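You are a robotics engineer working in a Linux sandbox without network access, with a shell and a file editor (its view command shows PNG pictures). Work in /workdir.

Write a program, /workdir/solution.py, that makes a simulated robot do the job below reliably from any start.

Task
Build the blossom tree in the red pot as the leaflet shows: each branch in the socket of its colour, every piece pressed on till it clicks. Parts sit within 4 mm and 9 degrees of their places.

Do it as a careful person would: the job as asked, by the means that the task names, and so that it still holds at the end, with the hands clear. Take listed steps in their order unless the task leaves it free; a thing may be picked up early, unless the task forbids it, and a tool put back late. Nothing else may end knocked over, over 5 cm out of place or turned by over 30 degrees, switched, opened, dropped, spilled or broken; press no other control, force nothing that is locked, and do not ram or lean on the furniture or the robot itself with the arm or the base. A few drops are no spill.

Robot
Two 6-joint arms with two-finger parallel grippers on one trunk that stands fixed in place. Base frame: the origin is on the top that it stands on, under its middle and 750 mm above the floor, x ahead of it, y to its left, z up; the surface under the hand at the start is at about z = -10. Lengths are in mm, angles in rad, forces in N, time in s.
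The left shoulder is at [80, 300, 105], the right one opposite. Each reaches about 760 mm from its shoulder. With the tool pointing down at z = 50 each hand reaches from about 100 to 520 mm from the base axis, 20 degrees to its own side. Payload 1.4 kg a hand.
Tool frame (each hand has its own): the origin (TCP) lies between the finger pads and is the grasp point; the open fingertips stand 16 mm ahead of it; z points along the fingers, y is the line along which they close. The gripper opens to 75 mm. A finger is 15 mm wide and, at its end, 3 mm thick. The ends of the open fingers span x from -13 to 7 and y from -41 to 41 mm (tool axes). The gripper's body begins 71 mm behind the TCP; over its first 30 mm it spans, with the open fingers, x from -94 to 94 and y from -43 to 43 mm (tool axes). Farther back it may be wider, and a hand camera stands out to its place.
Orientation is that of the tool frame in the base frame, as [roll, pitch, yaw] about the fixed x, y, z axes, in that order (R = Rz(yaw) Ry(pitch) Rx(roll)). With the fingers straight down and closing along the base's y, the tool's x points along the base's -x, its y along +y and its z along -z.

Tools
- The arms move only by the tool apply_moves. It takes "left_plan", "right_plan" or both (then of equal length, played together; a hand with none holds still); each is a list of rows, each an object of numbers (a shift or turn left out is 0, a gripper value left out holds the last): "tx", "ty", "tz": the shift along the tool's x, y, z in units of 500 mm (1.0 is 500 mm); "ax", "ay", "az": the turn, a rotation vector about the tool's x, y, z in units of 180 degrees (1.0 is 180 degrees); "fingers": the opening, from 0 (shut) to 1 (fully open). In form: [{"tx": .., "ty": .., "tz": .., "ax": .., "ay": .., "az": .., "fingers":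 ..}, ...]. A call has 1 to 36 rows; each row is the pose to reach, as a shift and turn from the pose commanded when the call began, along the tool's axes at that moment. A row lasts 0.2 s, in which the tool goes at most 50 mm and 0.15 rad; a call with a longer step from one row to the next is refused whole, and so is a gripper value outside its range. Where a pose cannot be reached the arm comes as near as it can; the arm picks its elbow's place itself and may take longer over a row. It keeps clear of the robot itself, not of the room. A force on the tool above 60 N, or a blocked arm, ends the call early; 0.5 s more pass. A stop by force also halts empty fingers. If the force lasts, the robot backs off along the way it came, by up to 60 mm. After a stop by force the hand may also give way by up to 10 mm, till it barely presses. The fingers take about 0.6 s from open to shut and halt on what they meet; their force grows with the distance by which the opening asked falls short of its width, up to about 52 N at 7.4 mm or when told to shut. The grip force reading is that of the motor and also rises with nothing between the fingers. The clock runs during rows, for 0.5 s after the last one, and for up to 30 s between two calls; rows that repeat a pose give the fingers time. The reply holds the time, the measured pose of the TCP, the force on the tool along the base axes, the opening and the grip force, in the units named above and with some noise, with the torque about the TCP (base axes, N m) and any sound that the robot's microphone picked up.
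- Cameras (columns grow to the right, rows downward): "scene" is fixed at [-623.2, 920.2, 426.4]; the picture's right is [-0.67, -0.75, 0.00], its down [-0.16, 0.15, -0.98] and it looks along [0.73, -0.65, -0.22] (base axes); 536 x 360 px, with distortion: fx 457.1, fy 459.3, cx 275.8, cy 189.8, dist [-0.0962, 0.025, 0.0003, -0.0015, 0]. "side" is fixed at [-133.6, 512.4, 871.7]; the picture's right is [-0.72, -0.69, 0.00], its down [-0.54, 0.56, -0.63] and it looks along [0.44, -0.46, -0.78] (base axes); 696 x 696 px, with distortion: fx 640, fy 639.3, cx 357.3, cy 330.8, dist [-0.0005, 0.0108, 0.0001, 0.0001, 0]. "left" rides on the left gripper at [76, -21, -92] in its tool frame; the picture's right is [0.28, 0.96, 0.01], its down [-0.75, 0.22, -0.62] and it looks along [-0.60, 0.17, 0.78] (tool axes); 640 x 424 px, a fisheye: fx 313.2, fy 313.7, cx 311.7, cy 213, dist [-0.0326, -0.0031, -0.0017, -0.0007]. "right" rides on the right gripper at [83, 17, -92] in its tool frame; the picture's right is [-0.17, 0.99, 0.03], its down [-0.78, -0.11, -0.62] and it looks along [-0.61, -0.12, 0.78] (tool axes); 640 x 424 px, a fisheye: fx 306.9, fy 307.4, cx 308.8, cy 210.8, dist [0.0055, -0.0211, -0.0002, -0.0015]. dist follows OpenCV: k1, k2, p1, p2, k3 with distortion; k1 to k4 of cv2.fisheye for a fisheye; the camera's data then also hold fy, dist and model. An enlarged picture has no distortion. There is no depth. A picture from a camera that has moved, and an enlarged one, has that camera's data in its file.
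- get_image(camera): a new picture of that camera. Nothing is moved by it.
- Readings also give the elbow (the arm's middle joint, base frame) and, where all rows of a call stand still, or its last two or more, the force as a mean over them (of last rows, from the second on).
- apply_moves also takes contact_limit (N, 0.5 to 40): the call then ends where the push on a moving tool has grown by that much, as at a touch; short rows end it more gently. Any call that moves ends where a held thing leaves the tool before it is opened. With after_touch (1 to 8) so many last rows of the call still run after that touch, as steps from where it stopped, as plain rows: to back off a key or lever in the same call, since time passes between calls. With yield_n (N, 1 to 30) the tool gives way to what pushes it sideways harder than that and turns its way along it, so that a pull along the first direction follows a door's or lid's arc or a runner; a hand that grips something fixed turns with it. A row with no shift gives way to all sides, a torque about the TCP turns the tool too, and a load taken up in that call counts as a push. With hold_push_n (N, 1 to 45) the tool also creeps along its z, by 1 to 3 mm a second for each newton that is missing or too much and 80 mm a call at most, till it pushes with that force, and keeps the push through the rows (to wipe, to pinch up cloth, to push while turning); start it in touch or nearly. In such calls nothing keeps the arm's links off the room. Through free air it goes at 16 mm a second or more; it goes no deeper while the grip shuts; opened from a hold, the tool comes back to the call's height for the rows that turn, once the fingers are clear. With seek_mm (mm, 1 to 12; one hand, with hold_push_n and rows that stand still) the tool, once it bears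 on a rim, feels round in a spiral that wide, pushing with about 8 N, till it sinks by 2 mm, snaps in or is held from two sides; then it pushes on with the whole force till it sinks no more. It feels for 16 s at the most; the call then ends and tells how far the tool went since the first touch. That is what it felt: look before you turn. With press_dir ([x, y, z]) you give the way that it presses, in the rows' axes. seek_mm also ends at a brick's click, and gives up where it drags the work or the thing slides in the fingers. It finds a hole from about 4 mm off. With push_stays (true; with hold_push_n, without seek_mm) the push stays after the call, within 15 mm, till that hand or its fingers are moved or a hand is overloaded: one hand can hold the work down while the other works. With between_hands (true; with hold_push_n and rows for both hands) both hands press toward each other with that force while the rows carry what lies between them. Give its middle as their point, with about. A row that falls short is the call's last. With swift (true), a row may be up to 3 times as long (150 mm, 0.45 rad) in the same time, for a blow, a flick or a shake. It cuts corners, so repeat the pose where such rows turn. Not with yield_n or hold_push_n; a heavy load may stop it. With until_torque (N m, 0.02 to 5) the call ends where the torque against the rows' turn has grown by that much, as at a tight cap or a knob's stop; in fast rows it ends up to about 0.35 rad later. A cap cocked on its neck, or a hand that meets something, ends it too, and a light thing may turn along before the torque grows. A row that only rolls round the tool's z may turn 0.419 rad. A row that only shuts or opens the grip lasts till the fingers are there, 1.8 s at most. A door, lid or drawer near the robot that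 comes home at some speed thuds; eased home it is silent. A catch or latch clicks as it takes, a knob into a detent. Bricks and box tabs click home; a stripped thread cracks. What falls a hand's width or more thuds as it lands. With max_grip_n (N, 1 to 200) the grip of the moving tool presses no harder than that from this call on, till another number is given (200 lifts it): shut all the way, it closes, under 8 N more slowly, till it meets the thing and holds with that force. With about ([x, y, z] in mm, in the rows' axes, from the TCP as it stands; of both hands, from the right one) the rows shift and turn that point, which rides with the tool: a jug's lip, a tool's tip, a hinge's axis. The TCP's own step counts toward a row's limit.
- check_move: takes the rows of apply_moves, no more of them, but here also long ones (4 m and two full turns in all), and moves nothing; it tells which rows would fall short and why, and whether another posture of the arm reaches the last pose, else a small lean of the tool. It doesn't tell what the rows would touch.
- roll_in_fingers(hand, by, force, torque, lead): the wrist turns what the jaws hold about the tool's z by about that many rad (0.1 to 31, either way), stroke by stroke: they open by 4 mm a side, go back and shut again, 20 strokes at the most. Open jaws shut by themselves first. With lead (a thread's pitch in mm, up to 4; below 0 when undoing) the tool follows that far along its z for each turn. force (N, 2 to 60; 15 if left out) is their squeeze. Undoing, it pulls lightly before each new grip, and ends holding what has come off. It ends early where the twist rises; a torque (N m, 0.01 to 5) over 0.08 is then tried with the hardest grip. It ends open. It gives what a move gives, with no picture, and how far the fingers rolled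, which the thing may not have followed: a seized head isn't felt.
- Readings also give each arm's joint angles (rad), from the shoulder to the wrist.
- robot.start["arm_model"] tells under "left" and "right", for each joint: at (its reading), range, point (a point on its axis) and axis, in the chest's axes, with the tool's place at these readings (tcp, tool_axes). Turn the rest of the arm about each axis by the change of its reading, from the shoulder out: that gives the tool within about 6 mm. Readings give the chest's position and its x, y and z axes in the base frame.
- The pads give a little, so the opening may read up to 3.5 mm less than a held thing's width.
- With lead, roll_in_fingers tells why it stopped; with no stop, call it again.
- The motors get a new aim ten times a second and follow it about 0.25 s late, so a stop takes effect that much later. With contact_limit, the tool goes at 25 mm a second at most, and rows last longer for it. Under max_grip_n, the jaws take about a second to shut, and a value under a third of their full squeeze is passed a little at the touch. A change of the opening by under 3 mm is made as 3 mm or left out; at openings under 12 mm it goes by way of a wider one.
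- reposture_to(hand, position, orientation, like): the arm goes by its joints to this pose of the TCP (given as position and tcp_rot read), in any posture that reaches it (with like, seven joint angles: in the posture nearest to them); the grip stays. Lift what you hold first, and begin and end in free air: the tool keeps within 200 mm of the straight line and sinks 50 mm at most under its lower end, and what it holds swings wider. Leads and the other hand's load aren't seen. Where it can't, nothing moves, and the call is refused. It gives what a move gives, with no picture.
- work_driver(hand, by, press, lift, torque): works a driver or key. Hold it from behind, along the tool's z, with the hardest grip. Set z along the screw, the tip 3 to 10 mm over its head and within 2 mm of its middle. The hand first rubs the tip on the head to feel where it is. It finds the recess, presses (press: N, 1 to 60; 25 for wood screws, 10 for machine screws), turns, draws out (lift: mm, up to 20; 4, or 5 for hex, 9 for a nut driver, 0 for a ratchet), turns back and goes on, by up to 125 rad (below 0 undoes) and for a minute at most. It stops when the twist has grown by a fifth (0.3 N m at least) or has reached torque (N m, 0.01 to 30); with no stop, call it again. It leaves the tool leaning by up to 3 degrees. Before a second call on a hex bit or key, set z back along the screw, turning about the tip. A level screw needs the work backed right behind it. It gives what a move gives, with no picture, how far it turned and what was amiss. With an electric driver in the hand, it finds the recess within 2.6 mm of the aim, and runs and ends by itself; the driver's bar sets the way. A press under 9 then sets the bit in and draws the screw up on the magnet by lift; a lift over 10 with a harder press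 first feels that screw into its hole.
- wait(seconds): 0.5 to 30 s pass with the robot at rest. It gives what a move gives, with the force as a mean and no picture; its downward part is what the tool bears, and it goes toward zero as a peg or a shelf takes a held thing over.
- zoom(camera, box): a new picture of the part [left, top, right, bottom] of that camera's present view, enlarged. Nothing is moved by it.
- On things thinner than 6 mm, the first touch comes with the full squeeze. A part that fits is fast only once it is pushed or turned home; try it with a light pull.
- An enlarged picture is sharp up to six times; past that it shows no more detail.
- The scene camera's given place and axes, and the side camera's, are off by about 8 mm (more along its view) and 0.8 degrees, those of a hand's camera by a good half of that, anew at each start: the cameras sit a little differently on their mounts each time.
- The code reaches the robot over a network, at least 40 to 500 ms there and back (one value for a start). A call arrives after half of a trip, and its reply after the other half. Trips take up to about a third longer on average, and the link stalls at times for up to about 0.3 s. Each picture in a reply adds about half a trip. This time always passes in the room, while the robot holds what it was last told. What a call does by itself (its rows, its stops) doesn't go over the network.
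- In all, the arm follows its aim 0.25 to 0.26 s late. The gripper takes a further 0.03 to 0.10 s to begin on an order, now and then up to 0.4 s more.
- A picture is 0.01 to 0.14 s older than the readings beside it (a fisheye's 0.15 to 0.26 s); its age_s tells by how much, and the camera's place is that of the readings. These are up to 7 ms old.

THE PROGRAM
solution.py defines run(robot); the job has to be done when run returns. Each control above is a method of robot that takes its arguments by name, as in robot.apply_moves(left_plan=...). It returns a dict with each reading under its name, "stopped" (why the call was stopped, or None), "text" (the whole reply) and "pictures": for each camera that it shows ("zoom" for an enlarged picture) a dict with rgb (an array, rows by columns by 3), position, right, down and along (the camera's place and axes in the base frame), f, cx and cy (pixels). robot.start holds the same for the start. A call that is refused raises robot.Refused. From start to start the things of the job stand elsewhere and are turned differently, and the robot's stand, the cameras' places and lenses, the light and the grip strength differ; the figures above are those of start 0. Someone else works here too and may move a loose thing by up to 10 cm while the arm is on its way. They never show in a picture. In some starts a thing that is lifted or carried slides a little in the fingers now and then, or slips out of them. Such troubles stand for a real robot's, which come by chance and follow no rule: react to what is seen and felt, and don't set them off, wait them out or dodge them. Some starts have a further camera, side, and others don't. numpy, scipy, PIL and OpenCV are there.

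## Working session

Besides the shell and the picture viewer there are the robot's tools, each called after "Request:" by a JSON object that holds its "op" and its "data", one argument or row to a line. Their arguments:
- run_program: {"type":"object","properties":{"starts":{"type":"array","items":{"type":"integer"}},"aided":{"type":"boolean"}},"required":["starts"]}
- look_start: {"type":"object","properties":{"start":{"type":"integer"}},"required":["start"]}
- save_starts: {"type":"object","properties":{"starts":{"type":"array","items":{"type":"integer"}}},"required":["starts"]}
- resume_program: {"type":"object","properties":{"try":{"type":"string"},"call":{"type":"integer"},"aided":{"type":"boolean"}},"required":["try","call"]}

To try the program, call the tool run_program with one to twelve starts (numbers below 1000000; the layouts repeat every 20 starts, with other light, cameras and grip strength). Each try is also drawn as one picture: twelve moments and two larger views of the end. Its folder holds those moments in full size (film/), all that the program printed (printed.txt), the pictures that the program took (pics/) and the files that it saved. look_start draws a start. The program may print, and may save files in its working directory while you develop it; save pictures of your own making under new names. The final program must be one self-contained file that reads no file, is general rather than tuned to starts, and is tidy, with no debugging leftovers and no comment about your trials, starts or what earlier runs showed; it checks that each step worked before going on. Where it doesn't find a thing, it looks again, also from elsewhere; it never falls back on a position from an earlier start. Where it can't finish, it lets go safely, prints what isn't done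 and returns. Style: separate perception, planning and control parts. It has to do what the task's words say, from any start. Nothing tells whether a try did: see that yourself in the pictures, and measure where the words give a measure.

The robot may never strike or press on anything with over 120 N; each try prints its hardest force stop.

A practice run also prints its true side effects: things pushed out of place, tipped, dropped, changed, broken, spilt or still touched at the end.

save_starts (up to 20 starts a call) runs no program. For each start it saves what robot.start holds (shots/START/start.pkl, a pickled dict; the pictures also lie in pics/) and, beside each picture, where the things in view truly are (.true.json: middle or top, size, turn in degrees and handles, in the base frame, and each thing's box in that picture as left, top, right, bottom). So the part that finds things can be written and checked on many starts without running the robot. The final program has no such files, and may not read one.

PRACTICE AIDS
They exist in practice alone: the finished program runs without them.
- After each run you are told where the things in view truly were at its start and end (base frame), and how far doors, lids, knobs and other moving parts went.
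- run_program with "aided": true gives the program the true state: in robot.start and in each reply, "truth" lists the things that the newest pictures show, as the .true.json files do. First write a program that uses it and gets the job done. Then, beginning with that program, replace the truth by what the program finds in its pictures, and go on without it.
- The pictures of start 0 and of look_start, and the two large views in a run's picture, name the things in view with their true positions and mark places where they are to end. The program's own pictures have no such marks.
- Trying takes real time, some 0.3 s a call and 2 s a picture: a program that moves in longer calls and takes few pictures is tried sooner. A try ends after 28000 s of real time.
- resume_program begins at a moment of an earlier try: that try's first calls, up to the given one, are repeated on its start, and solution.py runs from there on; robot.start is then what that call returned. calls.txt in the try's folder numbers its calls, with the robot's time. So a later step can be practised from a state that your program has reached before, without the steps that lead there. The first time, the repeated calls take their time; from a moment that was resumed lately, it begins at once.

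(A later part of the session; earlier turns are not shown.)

```bash
cd /workdir; ls; wc -l src/*.py dev/*.py; cat src/00_geometry.py src/10_robot.py
```

```text
dev
pics
runs
shots
solution.py
src
start0
view
    99 src/00_geometry.py
   122 src/10_robot.py
   174 src/20_kit.py
   506 src/30_perception.py
   132 src/40_planning.py
    98 src/50_control.py
   147 src/60_job.py
     6 dev/build.py
  1290 dev/core.py
    68 dev/dbg.py
     9 dev/e1.py
     8 dev/ed.py
   140 dev/edge0.py
    22 dev/explore.py
    20 dev/kin0.py
    15 dev/leaf.py
   131 dev/lib0.py
    17 dev/m.py
    14 dev/mont.py
    10 dev/t1.py
    18 dev/t2.py
    64 dev/t3.py
    40 dev/t4.py
    22 dev/t5.py
     6 dev/t6.py
    16 dev/t7.py
    11 dev/t8.py
    32 dev/t9.py
    12 dev/tr.py
    20 dev/u1.py
    16 dev/u2.py
    19 dev/u3.py
  3304 total
"""Builds the blossom tree in the red pot.

Parts of this file: geometry, the robot's and the kit's shapes, perception, planning, control
and the job itself.  Lengths are in mm, angles in rad and forces in N.
"""
import cv2
import numpy as np
from scipy.interpolate import CubicSpline
from scipy.linalg import block_diag
from scipy.spatial.distance import cdist
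from scipy.spatial.transform import Rotation

# ======================================================================================
# Geometry
# ======================================================================================

DEG = np.pi / 180
X, Y, Z = np.eye(3)
norm = np.linalg.norm


def turn(vector):
    return Rotation.from_rotvec(vector).as_matrix()


def turn_vector(matrix):
    return Rotation.from_matrix(matrix[..., :3, :3]).as_rotvec()


def skew(v):
    return np.array([[0, -v[2], v[1]], [v[2], 0, -v[0]], [-v[1], v[0], 0]])


def about(axis, angle):
    """Rotation matrices about a unit axis, for one angle or many."""
    k, angle = skew(axis), np.asarray(angle, float)[..., None, None]
    return np.eye(3) + np.sin(angle) * k + (1 - np.cos(angle)) * (k @ k)


def pose(rotation=np.eye(3), at=(0, 0, 0)):
    at = np.asarray(at, float)
    out = np.zeros(np.broadcast_shapes(rotation.shape[:-2], at.shape[:-1]) + (4, 4))
    out[..., :3, :3], out[..., :3, 3], out[..., 3, 3] = rotation, at, 1
    return out


def upright(at, yaw=0.0):
    return pose(about(Z, yaw), at)


def small_pose(step):
    return pose(turn(step[3:]), step[:3])


def inverse(frame):
    return pose(frame[:3, :3].T, -frame[:3, :3].T @ frame[:3, 3])


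def carry(frame, points):
    """Points given in a frame (or in each of many), in the axes that the frame is given in."""
    if frame.ndim == 2:
        return np.asarray(points) @ frame[:3, :3].T + frame[:3, 3]
    return points @ frame[..., :3, :3].swapaxes(-1, -2) + frame[..., None, :3, 3]


def raised(frame, height):
    return pose(at=np.multiply.outer(height, Z)) @ frame


def adjoint(frame):
    """Takes a small motion (shift, turn) in a frame's own axes to the outer axes."""
    out = np.zeros((6, 6))
    out[:3, :3] = out[3:, 3:] = frame[:3, :3]
    out[:3, 3:] = skew(frame[:3, 3]) @ frame[:3, :3]
    return out


def between(start, end, shares):
    """Poses on the straight way from start to end."""
    shares = np.asarray(shares, float)[:, None]
    spin = turn(shares * turn_vector(end[:3, :3] @ start[:3, :3].T))
    return pose(spin @ start[:3, :3], start[:3, 3] + shares * (end - start)[:3, 3])


def yaw_of(frame):
    return np.arctan2(frame[1, 0], frame[0, 0])


def lean_of(frame):
    return np.arccos(np.clip(frame[2, 2], -1, 1))


def unit(v):
    return v / norm(v, axis=-1, keepdims=True)


def ring(count, phase=0.0):
    angles = phase + np.arange(count) * 2 * np.pi / count
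    return np.c_[np.cos(angles), np.sin(angles), np.zeros(count)]
# ======================================================================================
# The robot's shape
# ======================================================================================

SHOULDERS = {"left": np.array([60, 300, 105.1]), "right": np.array([60, -300, 105.1])}
JOINT_AXES = np.array([Z, Y, Y, Y, Z, X])
JOINT_POINTS = np.array([[0, 0, 0], [20, 0, 0], [20, 0, 264], [265, 0, 324], [339, 0, 324],
                         [339, 0, 324.0]])
TOOL_AT_ZERO = pose(about(Y, np.pi / 2), [505.3, 0, 280])
JOINT_LOW = np.array([-2.58, -1.535, -1.33, -1.535, -1.535, -2.059])
JOINT_HIGH = np.array([2.58, 2.059, 1.483, 1.535, 1.535, 2.059])
JOINT_STIFFNESS = np.array([80, 80, 80, 10, 10, 10]) * 1000.0  # N mm / rad
JOINT_FRICTION = np.array([0.17, 0.28, 0.3, 0.3, 0.25, 0.25]) * DEG  # as a lag behind the aim
LINK_MASSES = [(1, 1.4, [20, 0, 132]), (2, 1.0, [140, 0, 315]), (3, 0.45, [320, 0, 350]),
               (4, 0.4, [370, 0, 324]), (5, 0.7, [420, 0, 315])]
FULL_OPENING = 75.0


def links(joints):
    """How each link has moved from the zero posture, in the shoulder's frame."""
    out, frame = [], np.eye(4)
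    for i, (axis, point) in enumerate(zip(JOINT_AXES, JOINT_POINTS)):
        rotation = about(axis, joints[..., i])
        frame = frame @ pose(rotation, point - rotation @ point)
        out.append(frame)
    return out


def tool_pose(joints):
    return links(joints)[-1] @ TOOL_AT_ZERO


def joint_twists(joints):
    """The motion that a turn of each joint causes, as columns, about the shoulder's origin."""
    return np.array([adjoint(frame) @ np.r_[np.cross(point, axis), axis]
                     for frame, axis, point in zip(links(joints), JOINT_AXES, JOINT_POINTS)]).T


def joint_torques(joints, point, force):
    return joint_twists(joints).T @ np.r_[force, np.cross(point, force)]


def weight_torques(joints):
    """What the arm's own weight puts on each joint, in N m."""
    frames, twists, out = links(joints), joint_twists(joints), np.zeros(6)
    for link, mass, centre in LINK_MASSES:
        force = -9.81e-3 * mass * Z
        load = np.r_[force, np.cross(carry(frames[link], centre), force)]
        out[:link + 1] += (twists.T @ load)[:link + 1]
    return out


def joints_for(tool):
    """Elbow-up joint angles for tool poses in the shoulder's frame; NaN where out of reach."""
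    wrist = tool[..., :3, 3] + tool[..., :3, :3] @ np.array([-44, 0, -166.3])
    swing = np.arctan2(wrist[..., 1], wrist[..., 0])
    m = about(Z, -swing) @ tool[..., :3, :3] @ TOOL_AT_ZERO[:3, :3].T
    pitch = np.arctan2(-m[..., 2, 0], m[..., 0, 0])
    out = np.hypot(wrist[..., 0], wrist[..., 1]) - 74 * np.cos(pitch) - 20
    up = wrist[..., 2] + 74 * np.sin(pitch)
    upper, fore, span = 264, np.hypot(245, 60), np.hypot(out, up)
    with np.errstate(invalid="ignore"):
        rise = np.arctan2(up, out) + np.arccos((upper**2 + span**2 - fore**2) / (2 * upper * span))
    shoulder = np.pi / 2 - rise
    elbow = (np.arctan2(60, 245) - shoulder
             - np.arctan2(up - upper * np.sin(rise), out - upper * np.cos(rise)))
    return np.stack([swing, shoulder, elbow, pitch - shoulder - elbow,
                     np.arcsin(np.clip(m[..., 1, 0], -1, 1)),
                     np.arctan2(-m[..., 1, 2], m[..., 1, 1])], -1)


def joint_room(joints):
    """Distance to the nearest joint limit; negative beyond it or out of reach."""
    return np.nan_to_num(np.minimum(joints - JOINT_LOW, JOINT_HIGH - joints).min(-1), nan=-1)


def tool_turn(heading, tilt, roll=0.0):
    """Fingers down, then tilted to point towards the heading and rolled about it."""
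    return about(Z, heading) @ about(X, roll) @ about(Y, -tilt) @ np.diag([-1.0, 1, -1])


def ball_row(start, end, count):
    """Balls (x, y, z, radius) from one to another."""
    return np.linspace(start, end, count)


LINK_BALLS = [
    ball_row([0, 0, -80, 60], [15, 0, 0, 62], 3),
    ball_row([20, 0, 45, 48], [20, 0, 264, 48], 7),
    np.vstack([[[20, 0, 264, 58], [60, 0, 310, 52]],
               ball_row([100, 0, 324, 42], [265, 0, 324, 44], 6)]),
    ball_row([300, 0, 350, 44], [339, 0, 380, 46], 2),
    ball_row([339, 0, 324, 44], [390, 0, 324, 38], 3),
]
# Sections of a finger: z, front x, back x, thickness.
FINGER_SECTIONS = np.array([[15.8, 7, -4.2, 2.7], [-11, 7, -26.8, 7.5], [-41, 7, -56, 18],
                            [-72, 7, -94, 26]])


def finger_solids(opening):
    solids = []
    for side in (1, -1):
        rims = [np.array([[x, side * (opening / 2 + y), z] for x in (front, back)
                          for y in (0, thick)]) for z, front, back, thick in FINGER_SECTIONS]
        solids += [(colour, np.vstack(rims[i:i + 2]))
                   for i, colour in enumerate(("finger", "robot", "robot"))]
    return solids


def hand_balls(opening, camera_at):
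    """Balls that cover the fingers, the gripper's body and the camera, in the tool's frame."""
    rows = []
    for z in (14.5, 11.5, 8, 4, -1, -7, -14, -22, -32, -44, -60):
        front, back, thick = (np.interp(-z, -FINGER_SECTIONS[:, 0], FINGER_SECTIONS[:, i])
                              for i in (1, 2, 3))
        r, count = thick / 2, int((front - back) / (1.3 * thick)) + 1
        for y in (opening / 2 + r, -opening / 2 - r):
            rows.append(ball_row([front - r, y, z, 1.15 * r], [back + r, y, z, 1.15 * r], count))
    rows += [ball_row([x, -32, -86, 20], [x, 32, -86, 20], 4) for x in (-10, -44, -78)]
    lens = np.r_[camera_at + [8, 0, -8], 20]
    rows += [ball_row([5, 0, -105, 12], lens - [12, 0, 5, 7], 5), [lens]]
    return np.vstack(rows)
```

```bash
cd /workdir; cat src/20_kit.py
```

```text
# ======================================================================================
# The kit's shapes, at nominal size; the true size is one common factor that is measured
# ======================================================================================

# How each material looks: hue and its tolerance (degrees), least and most saturation, least and
# most brightness.
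HUES = {
    "bark": (18, 16, 0.25, 0.6, 0, 115), "pin": (72, 16, 0.35, 0.85, 50, 999),
    "red": (358, 17, 0.45, 1, 0, 999), "blue": (222, 22, 0.45, 1, 0, 999),
    "green": (130, 24, 0.42, 1, 0, 999), "white": (0, 180, 0, 0.14, 110, 999),
    "stem": (95, 28, 0.42, 1, 0, 130), "petal": (46, 13, 0.72, 1, 0, 999),
    "leaf": (112, 26, 0.45, 1, 0, 999), "dark": (25, 40, 0, 0.5, 0, 90),
    "finger": (0, 180, 0, 0.15, 0, 90),
}
MATERIALS = list(HUES) + ["robot", "plain"]  # the last two only hide what lies behind them


class Shape:
    """Convex solids for the cameras, balls and boxes for the planner, and colour probes.

    A probe (point, material, weight) tells what a search should or should not see at a point.
    """

    def __init__(self, solids, balls=(), boxes=(), probes=()):
        self.materials = np.array([MATERIALS.index(material) for material, _ in solids])
        self.points = np.vstack([points for _, points in solids])
        self.starts = np.cumsum([0] + [len(points) for _, points in solids])
        self.centre = (self.points.min(0) + self.points.max(0)) / 2
        self.size = 2 * norm(self.points - self.centre, axis=1).max()
        self.balls = np.vstack(balls) if len(balls) else np.zeros((0, 4))
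        self.boxes, self.probes = list(boxes), list(probes)


def lathe(profile, at=(0, 0, 0)):
    return np.vstack([1.008 * r * ring(20) + z * Z for r, z in profile]) + at


def block(levels, frame=np.eye(4)):
    return carry(frame, [[i * x, j * y, z] for x, y, z in levels for i in (1, -1) for j in (1, -1)])


def oval(levels, count=72):
    rim = ring(count)
    rim /= (abs(rim) ** 3.94).sum(1, keepdims=True) ** (1 / 3.94)
    return np.vstack([rim * [x, y, 0] + z * Z for x, y, z in levels])


def box(low, high):
    """A box for the planner: its middle's frame and its half sizes."""
    return pose(at=np.add(low, high) / 2), np.subtract(high, low) / 2


def limb(knots, pieces, material="bark"):
    """Solids and balls of a bent limb through knots (x, y, z, radius)."""
    curve = CubicSpline(np.linspace(0, 1, len(knots)), knots)
    shares = np.linspace(0, 1, pieces + 1)
    along = unit(curve(shares, 1)[:, :3])
    u = unit(np.cross(along, np.cross(along[0], along[-1] + [0.013, 0.017, 0.01])))
    rims = [c[:3] + 1.008 * c[3] * ring(20) @ np.array([a, b, Z])
            for c, a, b in zip(curve(shares), u, np.cross(along, u))]
    return ([(material, np.vstack(rims[i:i + 2])) for i in range(pieces)],
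            curve(np.linspace(0, 1, 2 * pieces)))


PIN_HEIGHT = 8.8


def twig(knots, pin, end_radius, pieces=6):
    """A limb that ends in a collar with an upright pin."""
    solids, balls = limb(np.vstack([knots, [*(pin - 4.5 * Z), end_radius]]), pieces)
    solids += [("pin", lathe([(1.95, 0), (1.95, 6.4), (1.56, 7.8), (0.88, PIN_HEIGHT)], pin)),
               ("bark", lathe([(4.0, -4.5), (4.45, -1.6), (4.45, 0)], pin))]
    probes = [(b[:3], "bark", 0.3) for b in balls[1::2]] + [(pin + 4 * Z, "pin", 1.0)]
    return solids, np.vstack([balls, [*(pin - 2 * Z), 5], [*(pin + 6 * Z), 3]]), probes


BRANCH_LENGTHS = {"red": 100.6, "blue": 95.7, "white": 88.75, "green": 82.9}
BRANCH_PINS = {"tip": (100, 0, 38.6), "left": (48.8, 26.5, 44.7), "right": (49.5, -27.6, 32.7)}
BRANCH_LIMBS = {
    "tip": [(6.25, -0.25, 9.5, 5.07), (16.7, 1.84, 11.0, 5.25), (35.6, 1.55, 12.7, 4.58),
            (58, -3.1, 13.1, 4.32), (84, -0.7, 16.85, 3.78)],
    "left": [(29.1, 2.9, 12.9, 4.04), (42.9, 19.6, 22.9, 3.47)],
    "right": [(29.7, 0.6, 12.3, 3.96), (43.4, -19.25, 11.1, 3.51)],
}
BRANCH_PEG, BRANCH_CUBE_TOP, BRANCH_IN_RACK = 15.0, 14.7, 20.5


def branch_pin(colour, name):
    return np.multiply(BRANCH_PINS[name], [BRANCH_LENGTHS[colour] / 100, 1, 1])


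def branch_shape(colour):
    """The origin is under the middle of the coloured cube; x runs outwards along the limb."""
    stretch = np.array([BRANCH_LENGTHS[colour] / 100, 1, 1, 1])
    solids = [(colour, block([(6.74, 6.44, 0), (6.74, 6.44, 12.4), (4.5, 4.2, BRANCH_CUBE_TOP)]))]
    balls = [[0, 0, 7, 9.5], ball_row([0, 0, -4, 5], [0, 0, 4 - BRANCH_PEG, 5], 2)]
    probes = [(3.5 * side + 9 * Z, colour, 1.0) for side in ring(4)]
    probes += [(20 * side + 7 * Z, colour, -0.3) for side in ring(6)]
    for name, knots in BRANCH_LIMBS.items():
        part = twig(knots * stretch, branch_pin(colour, name), 3.18, 10 if name == "tip" else 6)
        solids, balls, probes = solids + part[0], balls + [part[1]], probes + part[2]
    probes += [(np.array([x, y, 14]) * stretch[:3], "bark", -0.5)
               for x in (14, 72, 84) for y in (-13, 13)]
    return Shape(solids, balls, probes=probes)


TRUNK_STEM = [(1.7, 6.4, 4.8, 10.1), (-1.35, -3.2, 26.7, 10.8), (-1.0, 0, 48.8, 9.5),
              (1.4, 3.0, 70.8, 8.5), (-2.3, -5.0, 92.7, 5.4)]
CROWN_PINS = {"left": np.array([-6.94, 23.97, 129.63]), "right": np.array([-4.3, -24.36, 117.88])}
CROWN_LIMBS = {"left": [(0.1, -0.16, 89.9, 5.5), (-4.7, 16.3, 108.1, 4.3)],
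               "right": [(-0.1, -2.0, 89.1, 5.4), (-3.1, -17.9, 98.2, 4.4)]}
SOCKETS = {"red": upright((-15.04, -26.43, 37.32), -119.2 * DEG),
           "blue": upright((-12.27, 28.08, 47.09), 113.5 * DEG),
           "white": upright((22.02, -20.84, 62.86), -43.5 * DEG),
           "green": upright((23.21, 19.98, 72.6), 40.4 * DEG)}
TRUNK_PEG, TRUNK_IN_STAND = 20.0, 23.6


def trunk_shape():
    """The origin is under the middle of the foot; the axes are those of the pot."""
    solids, stem = limb(TRUNK_STEM, 10)
    solids.append(("bark", lathe([(15, 0), (13, 7.6)])))
    balls = [stem, np.c_[9 * ring(8) + 4 * Z, np.full(8, 6)],
             ball_row([0, 0, -5, 8], [0, 0, 6 - TRUNK_PEG, 8], 2)]
    probes = [(b[:3], "bark", 0.3) for b in stem[::2]]
    for name, knots in CROWN_LIMBS.items():
        part = twig(knots, CROWN_PINS[name], 2.84)
        solids, balls, probes = solids + part[0], balls + [part[1]], probes + part[2]
    for colour, seat in SOCKETS.items():
        x, y, z = seat[:3, 3]
        solids.append((colour, block([(7.5, 6.6, -17.6), (8.1, 7.15, -16.6), (8.1, 7.15, -0.7),
                                      (7.4, 6.5, 0)], seat)))
        stub = limb([(0.2 * x, 0.2 * y, z - 30, 5.5), (0.6 * x, 0.6 * y, z - 27, 5),
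                     (x, y, z - 21, 4)], 3, "plain")
        solids += stub[0]
        balls += [stub[1], [x, y, z - 9, 11.5]]
        probes += [(seat[:3, 3] - 7 * Z + 4 * side, colour, 0.5) for side in ring(4)]
    return Shape(solids, balls, probes=probes)


POT_HEIGHT = 42.85


def pot_shape():
    """The origin is on top of the socket; the front, with the yellow mark, faces along -x."""
    solids = [("red", oval([(61.6, 83.57, 0.07), (62.76, 84.74, -1.03), (62.4, 84.37, -6.86)])),
              ("plain", oval([(59.8, 82.9, -5.6), (49.25, 66.6, -POT_HEIGHT)])),
              ("dark", block([(10.8, 13.4, -1), (10.8, 13.4, 0)]))]
    probes = [(p, "red", 1.0) for p in oval([(57, 79, 0)], 24)]
    probes += [(p, "red", -0.7) for p in oval([(71, 93, 0)], 24)]
    probes += [(p, "red", -0.4) for p in oval([(38, 58, 0), (20, 30, 0)], 12)]
    return Shape(solids, boxes=[box((-62, -84, -POT_HEIGHT), (62, 84, 1))], probes=probes)


# Rings of five petals: distance and height of a petal's middle, half length, half width, slope,
# and the turn of the ring.
PETALS = {"blossom": [(7.7, 14.5, 8, 6.5, 0.45, 0.0), (6.5, 17.5, 8, 6.5, 0.65, 0.628)],
          "sprig": [(7.7, 14.5, 8, 3.7, 0.45, 0.0), (6.5, 17.5, 8, 3.7, 0.65, 0.628)]}
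FLOWER_STEM = [(4.2, 0), (4.4, 6), (6, 11)]
FLOWER_HEIGHT, FLOWER_RADIUS, BOARD_HEIGHT = 22.5, 15.0, 10.0


def flower_shape(kind):
    """The origin is under the middle of the stem."""
    material = "petal" if kind == "blossom" else "leaf"
    solids = [("stem", lathe(FLOWER_STEM[i:i + 2])) for i in range(len(FLOWER_STEM) - 1)]
    for out, up, length, width, slope, phase in PETALS[kind]:
        petal = np.vstack([ring(10) * [length, width, 0] + z * Z for z in (-0.35, 0.35)])
        petal = carry(pose(about(Y, -slope), (out, 0, up)), petal)
        solids += [(material, petal @ about(Z, phase + k * 72 * DEG).T) for k in range(5)]
    balls = [[0, 0, 4, 5.5], [0, 0, 14, 8], np.c_[10 * ring(10) + 18 * Z, np.full(10, 5.5)]]
    probes = [(8 * side + 18 * Z, material, 1.0) for side in ring(10)]
    probes += [(21 * side + 18 * Z, material, -0.5) for side in ring(10)]
    return Shape(solids, balls, probes=probes)
```

```bash
cd /workdir; cat src/30_perception.py
```

```text
# ======================================================================================
# Perception: one Kalman filter holds the errors of both arms and the poses of all things.
# It is fed by the outlines of the things in the pictures of the hands' cameras.
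# ======================================================================================


class Belief:
    """What is known of the arms and the things, with the covariance of its errors."""

    def __init__(self):
        self.cov = np.zeros((0, 0))
        self.scale, self.scale_index = 1.0, self.reserve([0.05]).start
        self.table, self.table_index = -5.0, self.reserve([6.0]).start
        self.arms, self.things, self.fixtures = [], [], []

    def reserve(self, spreads):
        old = len(self.cov)
        self.cov = np.pad(self.cov, (0, len(spreads)))
        self.cov[old:, old:] = np.diag(np.square(spreads))
        return slice(old, len(self.cov))

    def loosen(self, index, spreads):
        self.cov[index, index] += np.diag(np.square(spreads))

    def fade(self, index, share):
        self.cov[index] *= share
        self.cov[:, index] *= share

    def nudge(self, step):
        self.scale += step[self.scale_index]
        self.table += step[self.table_index]
        for item in self.arms + self.things:
            item.nudge(step)

    def snapshot(self):
        state = dict(vars(self), cov=self.cov.copy(), things=list(self.things))
        return [(self, state)] + [(item, dict(vars(item))) for item in self.arms + self.things]

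    def restore(self, snapshot):
        for item, state in snapshot:
            vars(item).update(state)
        self.cov, self.things = self.cov.copy(), list(self.things)

    def solve(self, rows, weight, pull, taken):
        """One step of an iterated update; gives the whole correction and the new covariance."""
        spread = self.cov @ rows.T
        gain = spread @ np.linalg.inv(np.eye(len(rows)) + weight @ rows @ spread)
        cov = self.cov - gain @ weight @ spread.T
        return gain @ (pull + weight @ rows @ taken), (cov + cov.T) / 2

    def add(self, name, shape, frame, height):
        thing = Thing(self, name, shape)
        self.things.append(thing)
        thing.stand(frame, height)
        return thing


class Arm:
    """Where an arm and its camera truly are, given what its motors read."""

    SLACK = 0.09 * DEG

    def __init__(self, belief, side, mount, reading):
        self.belief, self.side, self.reading = belief, side, reading
        self.base, self.mount, self.opening = pose(at=SHOULDERS[side]), mount, FULL_OPENING
        self.offset, self.slack, self.gains = np.zeros(6), np.zeros(6), np.ones(3)
        self.sag = np.array([0, 0.08, 0.1, 0.35, 0.5, 0.5]) * DEG
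        self.base_index = belief.reserve([10, 10, 10, DEG, DEG, DEG])
        self.mount_index = belief.reserve([3, 3, 7, 0.5 * DEG, 0.5 * DEG, 0.5 * DEG])
        self.offset_index = belief.reserve(np.array([1, 1, 1, 4, 3, 5]) * DEG)
        self.sag_index = belief.reserve(np.array([0, 0.06, 0.08, 0.3, 0.4, 0.4]) * DEG)
        self.slack_index = belief.reserve(np.full(6, self.SLACK))
        self.load = weight_torques(reading)

    def read(self, reading, opening):
        """Takes in new motor readings; the unexplained part of the error fades with motion."""
        share = np.exp(-norm(reading - self.reading) / 0.3 - 0.03)
        self.belief.fade(self.slack_index, share)
        self.belief.loosen(self.slack_index, np.full(6, self.SLACK * np.sqrt(1 - share**2)))
        self.slack = self.slack * share
        self.reading, self.opening, self.load = reading, opening, weight_torques(reading)

    def nudge(self, step):
        self.base = self.base @ small_pose(step[self.base_index])
        self.mount = self.mount @ small_pose(step[self.mount_index])
        self.offset = self.offset + step[self.offset_index]
        self.sag = self.sag + step[self.sag_index]
        self.slack = self.slack + step[self.slack_index]

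    def joints(self):
        return self.reading + self.offset + self.sag * self.load + self.slack

    def reading_for(self, joints):
        rough = joints - self.offset - self.slack
        return rough - self.sag * weight_torques(rough)

    def joints_for(self, tool):
        return joints_for(inverse(self.base) @ tool)

    def room(self, joints):
        return joint_room(joints - self.offset)

    def pose(self):
        return self.base @ tool_pose(self.joints())

    def camera(self):
        return self.pose() @ self.mount

    def motion(self):
        """How the tool moves with each error of the belief."""
        out = np.zeros((6, len(self.belief.cov)))
        twists = adjoint(self.base) @ joint_twists(self.joints())
        out[:, self.base_index] = adjoint(self.base)
        out[:, self.offset_index] = out[:, self.slack_index] = twists
        out[:, self.sag_index] = twists * self.load
        return out

    def camera_motion(self):
        out = self.motion()
        out[:, self.mount_index] = adjoint(self.camera())
        return out


class Thing:
    """A part whose pose is kept relative to its holder: the room (None), an arm or a part."""

    def __init__(self, belief, name, shape):
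        self.belief, self.name, self.shape = belief, name, shape
        self.holder, self.local, self.index = None, np.eye(4), belief.reserve(np.zeros(6))

    def nudge(self, step):
        self.local = self.local @ small_pose(step[self.index])

    def pose(self):
        return self.local if self.holder is None else self.holder.pose() @ self.local

    def point(self, nominal):
        return carry(self.pose(), self.belief.scale * np.asarray(nominal, float))

    def centre(self):
        return self.point(self.shape.centre)

    def root(self):
        return self.holder.root() if isinstance(self.holder, Thing) else self

    def motion(self):
        size = (6, len(self.belief.cov))
        out = np.zeros(size) if self.holder is None else self.holder.motion()
        out[:, self.index] = adjoint(self.pose())
        return out

    def put(self, holder, local, spreads):
        self.holder, self.local = holder, local
        self.belief.fade(self.index, 0)
        self.belief.loosen(self.index, spreads)

    def stand(self, frame, height, shift=4.0, spin=4 * DEG):
        """Sets it upright at a nominal height over the table."""
        belief, up = self.belief, self.index.start + 2
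        frame = raised(frame, belief.table + belief.scale * height - frame[2, 3])
        self.put(None, frame, [shift, shift, 0.5, 0.3 * DEG, 0.3 * DEG, spin])
        link = np.eye(len(belief.cov))
        link[up, belief.table_index], link[up, belief.scale_index] = 1, height
        belief.cov = link @ belief.cov @ link.T

    def hand_to(self, holder):
        """Changes the holder and keeps the pose."""
        frame, motion = self.pose(), self.motion()
        self.holder, self.local = holder, frame
        if holder is not None:
            self.local, motion = inverse(holder.pose()) @ frame, motion - holder.motion()
        link = np.eye(len(self.belief.cov))
        link[self.index] = adjoint(inverse(frame)) @ motion
        self.belief.cov = link @ self.belief.cov @ link.T

    def move_to(self, local):
        """Takes another pose in its holder, as uncertain in the holder's axes as before."""
        link = np.eye(len(self.belief.cov))
        link[self.index, self.index] = adjoint(pose(local[:3, :3].T @ self.local[:3, :3]))
        self.local, self.belief.cov = local, link @ self.belief.cov @ link.T

    def loosen(self, shift, spin, frame=None):
        """Allows for an unknown small motion, in the axes of a frame (else its own)."""
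        link = np.eye(6) if frame is None else adjoint(inverse(self.pose()) @ frame)
        link = link * np.r_[np.broadcast_to(shift, 3), np.broadcast_to(spin, 3)]
        self.belief.cov[self.index, self.index] += link @ link.T


class Picture:
    """An enlarged, undistorted picture of a hand's camera, with the arm's readings."""

    def __init__(self, data, arm, reading, opening):
        self.arm, self.reading, self.opening = arm, reading, opening
        self.rgb = cv2.GaussianBlur((data["rgb"] * arm.gains).astype(np.float32), (0, 0), 0.8)
        self.focal = np.array([data["f"], data.get("fy", data["f"])])
        self.middle = np.array([data["cx"], data["cy"]])
        self.size = np.array(self.rgb.shape[1::-1])

    def project(self, points):
        return points[..., :2] / np.maximum(points[..., 2:], 1) * self.focal + self.middle

    def share_shown(self, thing):
        pixels = self.project(carry(inverse(self.arm.camera()), thing.point(thing.shape.points)))
        return np.mean(((pixels > 0) & (pixels < self.size)).all(1))


def grey_gains(rgb):
    """Channel gains that make the bare table, which fills most of this picture, a middle grey."""
    pixels = np.asarray(rgb, float)[::8, ::8].reshape(-1, 3) + 1
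    pixels = pixels[pixels.max(1) < 250]
    tint = np.median(pixels / pixels.mean(1, keepdims=True), 0)
    return np.sqrt(130 / np.median(pixels)) / tint


def sample(image, pixels):
    return cv2.remap(image, pixels.astype(np.float32), None, cv2.INTER_LINEAR,
                     borderMode=cv2.BORDER_REPLICATE)


def likeness(rgb, look):
    """From 0 to 1, how much colours look like a material."""
    hue, saturation, value = cv2.split(cv2.cvtColor(rgb + 2, cv2.COLOR_RGB2HSV))
    middle, tolerance, pale, deep, dim, bright = np.moveaxis(np.asarray(look, np.float32), -1, 0)
    faults = [(abs((hue - middle + 180) % 360 - 180) - tolerance) / 12,
              np.maximum(pale - saturation, saturation - deep) / 0.14,
              np.maximum(dim - value, value - bright) / 40]
    return np.exp(-sum(np.maximum(fault, 0) ** 2 for fault in faults))


def contrast(change):
    grey = change.mean(-1)
    return np.sqrt(grey**2 + 3 * ((change - grey[..., None]) ** 2).sum(-1))


def edge_score(slope, inner, outer):
    """Rates an edge by its contrast and by the material's being on its inner side only."""
    return slope / (slope + 8) * (inner - 0.6 * np.minimum(inner, outer))


class Outline:
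    """Visible points of the outline of a thing or of an arm's fingertips, in its own frame."""

    def __init__(self, owner, points, normals, materials):
        self.owner, self.points, self.normals, self.materials = owner, points, normals, materials
        self.hues = np.array(list(HUES.values()))[materials]

    def place(self, picture, to_camera):
        self.scale = self.owner.belief.scale if isinstance(self.owner, Thing) else 1.0
        self.frame = to_camera @ self.owner.pose()
        self.seen = carry(self.frame, self.scale * self.points)
        self.pixels = picture.project(self.seen)
        self.per_mm = picture.focal[0] / np.median(self.seen[:, 2])


def paint(belief, picture):
    """Draws all solids from far to near; gives the map of their numbers and their outlines."""
    to_camera, solids = inverse(picture.arm.camera()), []
    items = [(thing, thing.shape, belief.scale) for thing in belief.things]
    items += [(arm, Shape(finger_solids(arm.opening)), 1.0) for arm in belief.arms]
    for owner, shape, scale in items:
        seen = carry(to_camera @ owner.pose(), scale * shape.points)
        pixels, starts = picture.project(seen).astype(np.float32), shape.starts[:-1]
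        depths = norm(np.add.reduceat(seen, starts), axis=1) / np.diff(shape.starts)
        shown = ((np.minimum.reduceat(seen[:, 2], starts) > 5)
                 & (np.maximum.reduceat(pixels, starts) > 0).all(1)
                 & (np.minimum.reduceat(pixels, starts) < picture.size).all(1))
        for i in np.flatnonzero(shown):
            hull = starts[i] + cv2.convexHull(pixels[starts[i]:shape.starts[i + 1]],
                                              returnPoints=False)[:, 0]
            solids.append((depths[i], owner, shape.materials[i],
                           np.c_[pixels[hull], np.c_[shape.points[hull], np.ones(len(hull))]
                                 / seen[hull, 2:]]))
    solids.sort(key=lambda solid: -solid[0])
    numbers = np.full(picture.rgb.shape[:2], -1, np.int32)
    for i, solid in enumerate(solids):
        cv2.fillConvexPoly(numbers, np.round(16 * solid[3][:, :2]).astype(np.int32), i, shift=4)
    return numbers, solids


def outlines(belief, picture, owners, spacing=4.0):
    """The outlines that the belief expects in a picture."""
    numbers, solids = paint(belief, picture)
    wanted = [i for i, solid in enumerate(solids) if solid[1] in owners and solid[2] < len(HUES)]
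    if not wanted:
        return []
    begin = np.vstack([solids[i][3] for i in wanted])
    run = np.vstack([np.roll(solids[i][3], -1, 0) for i in wanted]) - begin
    lengths = norm(run[:, :2], axis=1) + 1e-9
    ends = np.cumsum(lengths)
    marks = np.arange(spacing / 2, ends[-1], spacing)
    edge = np.searchsorted(ends, marks)
    at = begin[edge] + run[edge] * (1 - (ends[edge] - marks) / lengths[edge])[:, None]
    inside = (at[:, :2] > 6).all(1) & (at[:, :2] < picture.size - 7).all(1)
    at, edge = at[inside], edge[inside]
    normals = run[edge][:, [1, 0]] * [1, -1] / lengths[edge, None]
    number = np.repeat(wanted, [len(solids[i][3]) for i in wanted])[edge]
    materials = np.array([solid[2] for solid in solids] + [-1])

    def beside(distance):
        return numbers[tuple(np.round(at[:, :2] + distance * normals).astype(int).T[::-1])]

    free = beside(-1.2) == number
    for distance in (1.5, 4):
        free &= (beside(distance) < number) & (materials[beside(distance)] != materials[number])
    out = []
    for owner in owners:
        own = free & np.array([solid[1] is owner for solid in solids])[number]
        if own.sum() >= 12:
            out.append(Outline(owner, at[own, 2:5] / at[own, 5:], normals[own],
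                               materials[number[own]]))
    return out


def find_edges(picture, outline, reach):
    """For each outline point: how far out along its normal the best edge lies, and its score."""
    steps = np.arange(-np.ceil(reach) - 3, np.ceil(reach) + 3.01, 0.5)
    normals = outline.normals[:, None]
    line = outline.pixels[:, None] + steps[:, None] * normals
    strip = np.mean([sample(picture.rgb, line + side * normals[..., ::-1] * [1, -1])
                     for side in (-1.5, 0, 1.5)], 0)
    slope, steps = contrast(strip[:, 8:-4] - strip[:, 4:-8]), steps[6:-6]
    like = likeness(strip, outline.hues[:, None])
    score = edge_score(slope, like[:, 2:-10], like[:, 10:-2]) * np.exp(-0.5 * (steps / reach) ** 2)
    score = score[:, 1:-1]
    score *= (slope[:, 1:-1] >= slope[:, :-2]) & (slope[:, 1:-1] > slope[:, 2:])
    rows, best = np.arange(len(score)), score.argmax(1)
    before, peak, after = (slope[rows, best + k] for k in range(3))
    fine = np.clip(0.5 * (before - after) / (before - 2 * peak + after - 1e-6), -0.5, 0.5)
    return steps[best + 1] + 0.5 * fine, score[rows, best]


def find_shift(picture, outline, reach):
    """The shift in the picture, within reach, at which the whole outline fits best; its score."""
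    cell = max(1.0, reach / 30, 0.5 * outline.per_mm)
    small = cv2.resize(picture.rgb, None, fx=1 / cell, fy=1 / cell, interpolation=cv2.INTER_AREA)
    span = int(np.ceil(reach / cell))
    chosen = slice(None, None, max(1, len(outline.pixels) // 120))
    pixels, normals = (outline.pixels[chosen] + 0.5) / cell - 0.5, outline.normals[chosen]

    def around(image, at):
        padded, (x, y) = np.pad(image, span + 4, mode="edge"), np.round(at).astype(int).T + 4
        return np.lib.stride_tricks.sliding_window_view(padded, (2 * span + 1,) * 2)[y, x]

    slope, inner, outer = np.zeros((3, len(pixels), 2 * span + 1, 2 * span + 1), np.float32)
    across, down = (cv2.Sobel(small, -1, *order, scale=0.25) for order in ((1, 0), (0, 1)))
    slopes = [contrast(np.float32(x) * across + np.float32(y) * down) for x, y, _ in ring(16)[:8]]
    bins = np.round(np.arctan2(normals[:, 1], normals[:, 0]) * 8 / np.pi) % 8
    for k in range(8):
        slope[bins == k] = around(np.maximum(slopes[k] - slopes[k - 4], 0) / 2, pixels[bins == k])
    for material in set(outline.materials[chosen]):
        like, own = likeness(small, HUES[MATERIALS[material]]), outline.materials[chosen] == material
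        inner[own], outer[own] = (around(like, (pixels + d * normals)[own]) for d in (-1.5, 1.5))
    shifts = np.stack(np.meshgrid(*[np.arange(-span, span + 1)] * 2), -1)
    total = edge_score(slope, inner, outer).mean(0) * (1 - 0.15 * (shifts**2).sum(2) / span**2)
    return cell * shifts.reshape(-1, 2)[total.argmax()], total.max()


def relative_rows(belief, picture, owner, camera_motion):
    """How an owner's pose against the camera, and its size, change with the belief's errors."""
    rows = np.zeros((7, len(belief.cov)))
    rows[:6] = adjoint(inverse(owner.pose())) @ (owner.motion() - camera_motion)
    rows[6, belief.scale_index] = isinstance(owner, Thing)
    return rows


def outline_rows(picture, outline):
    """How far each outline point moves along its normal with the owner's pose and size."""
    seen = outline.seen
    sideways = outline.normals * picture.focal / seen[:, 2:]
    slope = np.c_[sideways, -(sideways * seen[:, :2]).sum(1) / seen[:, 2]] @ outline.frame[:3, :3]
    return np.c_[slope, np.cross(outline.scale * outline.points, slope),
                 (slope * outline.points).sum(1)]


def evidence(outline, rows, misses, weights):
    """Condenses edge measurements, allowing for blur and for the shapes' own small errors."""
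    rows = np.c_[rows, np.ones(len(rows))]
    weight, pull = rows.T @ (rows * weights[:, None]), rows.T @ (weights * misses)
    blur = weight[:7, 7] / (weight[7, 7] + 1 / 0.4**2)
    weight, pull = weight[:7, :7] - np.outer(blur, weight[7, :7]), pull[:7] - blur * pull[7]
    centre = outline.scale * outline.points.mean(0)
    noise = np.zeros((7, 7))
    noise[:6, :6] = adjoint(pose(at=centre)) * ([0.06] * 3 + [0.15 * DEG] * 3)
    noise[:3, 6] = 0.004 * outline.seen.mean(0) @ outline.frame[:3, :3]
    soften = np.linalg.inv(np.eye(7) + weight @ noise @ noise.T)
    return soften @ weight, soften @ pull


def align(belief, picture, owners):
    """Fits the belief to a picture; gives for each owner the share of its outline that fits."""
    taken, cov, shares = np.zeros(len(belief.cov)), belief.cov, {}
    for stage, reach_mm in enumerate((None, 3.0, 2.0, 1.3, 0.8, 0.5)):
        if stage in (0, 1, 3):
            expected = outlines(belief, picture, owners)
        to_camera, motion = inverse(picture.arm.camera()), picture.arm.camera_motion()
        parts, shares = [], {}
        for outline in expected:
            outline.place(picture, to_camera)
            link, rows = relative_rows(belief, picture, outline.owner, motion), outline_rows(
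                picture, outline)
            doubt = np.sqrt(np.percentile((rows @ (link @ belief.cov @ link.T) * rows).sum(1), 90))
            if reach_mm is None:
                if doubt < outline.per_mm:
                    continue
                shift, _ = find_shift(picture, outline, min(3 * doubt, 200))
                misses = outline.normals @ shift
                weights = np.full(len(rows), 8 / len(rows) / outline.per_mm**2)
            else:
                reach = max(2.5, min(reach_mm * outline.per_mm * max(1, doubt / outline.per_mm / 6),
                                     3 * doubt + outline.per_mm))
                misses, scores = find_edges(picture, outline, reach)
                weights = ((scores > 0.08) * np.minimum(scores / 0.3, 1) / 2
                           / (1 + (misses / (0.4 * reach)) ** 2) ** 2 / max(1, reach / 4) ** 2)
                near = abs(misses) < max(1.2, 0.3 * outline.per_mm)
                shares[outline.owner] = np.mean((scores > 0.08) & near)
            parts.append((link, *evidence(outline, rows, misses, weights)))
        if parts:
            link, weights, pulls = zip(*parts)
            step, cov = belief.solve(np.vstack(link), block_diag(*weights), np.hstack(pulls), taken)
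            belief.nudge(step - taken)
            taken = step
    belief.cov = cov
    return shares


FITS = 0.4  # the share of an outline that has to lie on edges for a thing to count as seen


def observe(belief, picture, owners):
    """Takes in those of the owners that the picture bears out; gives their shares."""
    picture.arm.read(picture.reading, picture.opening)
    before = belief.snapshot()
    while owners:
        shares = align(belief, picture, owners)
        owners = [owner for owner, share in shares.items() if share >= FITS]
        if len(owners) == len(shares):
            return shares
        belief.restore(before)
    return {}


def locate(belief, picture, thing, guesses, reach_mm, companions=()):
    """Fits a thing from the likeliest of some guessed poses in its holder; gives its share."""
    picture.arm.read(picture.reading, picture.opening)
    before, to_camera, rated = belief.snapshot(), inverse(picture.arm.camera()), []
    for guess in guesses:
        thing.local = guess
        for outline in outlines(belief, picture, [thing]):
            outline.place(picture, to_camera)
            rated.append((find_shift(picture, outline, reach_mm * outline.per_mm)[1], guess))
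    best, result = 0.0, before
    for _, guess in sorted(rated, key=lambda pair: -pair[0])[:3]:
        belief.restore(before)
        thing.move_to(guess)
        share = observe(belief, picture, [thing, *companions]).get(thing, 0.0)
        if share > best + 0.02:
            best, result = share, belief.snapshot()
    belief.restore(result)
    return best


def sweep(belief, pictures, shape, height, area, yaws, sizes=(1.0,), cell=2.0, count=3):
    """Searches an area of the table for an upright shape; gives the best (score, pose) pairs."""
    margin = int(max(norm(p[:2]) for p, _, _ in shape.probes) * belief.scale * max(sizes) / cell) + 2
    xs, ys = (np.arange(low - margin * cell, high + margin * cell, cell) for low, high in area)
    grid = np.stack([*np.meshgrid(xs, ys, indexing="ij"), np.zeros((len(xs), len(ys)))], -1)
    floor, views, layers = belief.table + belief.scale * height, [], {}
    before = belief.snapshot()
    for picture in pictures:
        picture.arm.read(picture.reading, picture.opening)
        numbers, solids = paint(belief, picture)
        clear = np.array([isinstance(s[1], Thing) for s in solids] + [True], np.float32)[numbers]
        clear[[0, -1]] = clear[:, [0, -1]] = 0
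        views.append((picture, inverse(picture.arm.camera()), clear))
    belief.restore(before)

    def layer(material, z):
        if (material, z) not in layers:
            total, seen = 0, 0.3
            for picture, to_camera, clear in views:
                pixels = picture.project(carry(to_camera, grid + (floor + z) * Z))
                shown = sample(clear, pixels)
                total = total + shown * likeness(sample(picture.rgb, pixels), HUES[material]) ** 2
                seen = seen + shown
            layers[material, z] = cv2.GaussianBlur(total / seen, (0, 0), 0.7)
        return layers[material, z]

    rows, columns = len(xs) - 2 * margin, len(ys) - 2 * margin
    best, best_yaw = np.full((rows, columns), -np.inf), np.zeros((rows, columns))
    points = np.array([point for point, _, _ in shape.probes])
    for yaw in yaws:
        for size in sizes:
            score = np.zeros((rows, columns), np.float32)
            placed = belief.scale * size * points @ about(Z, yaw).T
            for (x, y, z), (_, material, weight) in zip(placed, shape.probes):
                i, j = margin + round(x / cell), margin + round(y / cell)
                score += weight * layer(material, 3 * round(z / 3))[i:i + rows, j:j + columns]
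            best_yaw[score > best] = yaw
            best = np.maximum(best, score)
    best /= sum(max(weight, 0) for _, _, weight in shape.probes)
    places, found = grid[margin:-margin, margin:-margin] + floor * Z, []
    for _ in range(count):
        peak = np.unravel_index(best.argmax(), best.shape)
        found.append((best[peak], upright(places[peak], best_yaw[peak])))
        best[norm(places - places[peak], axis=2) < 22] = -np.inf
    return found
```

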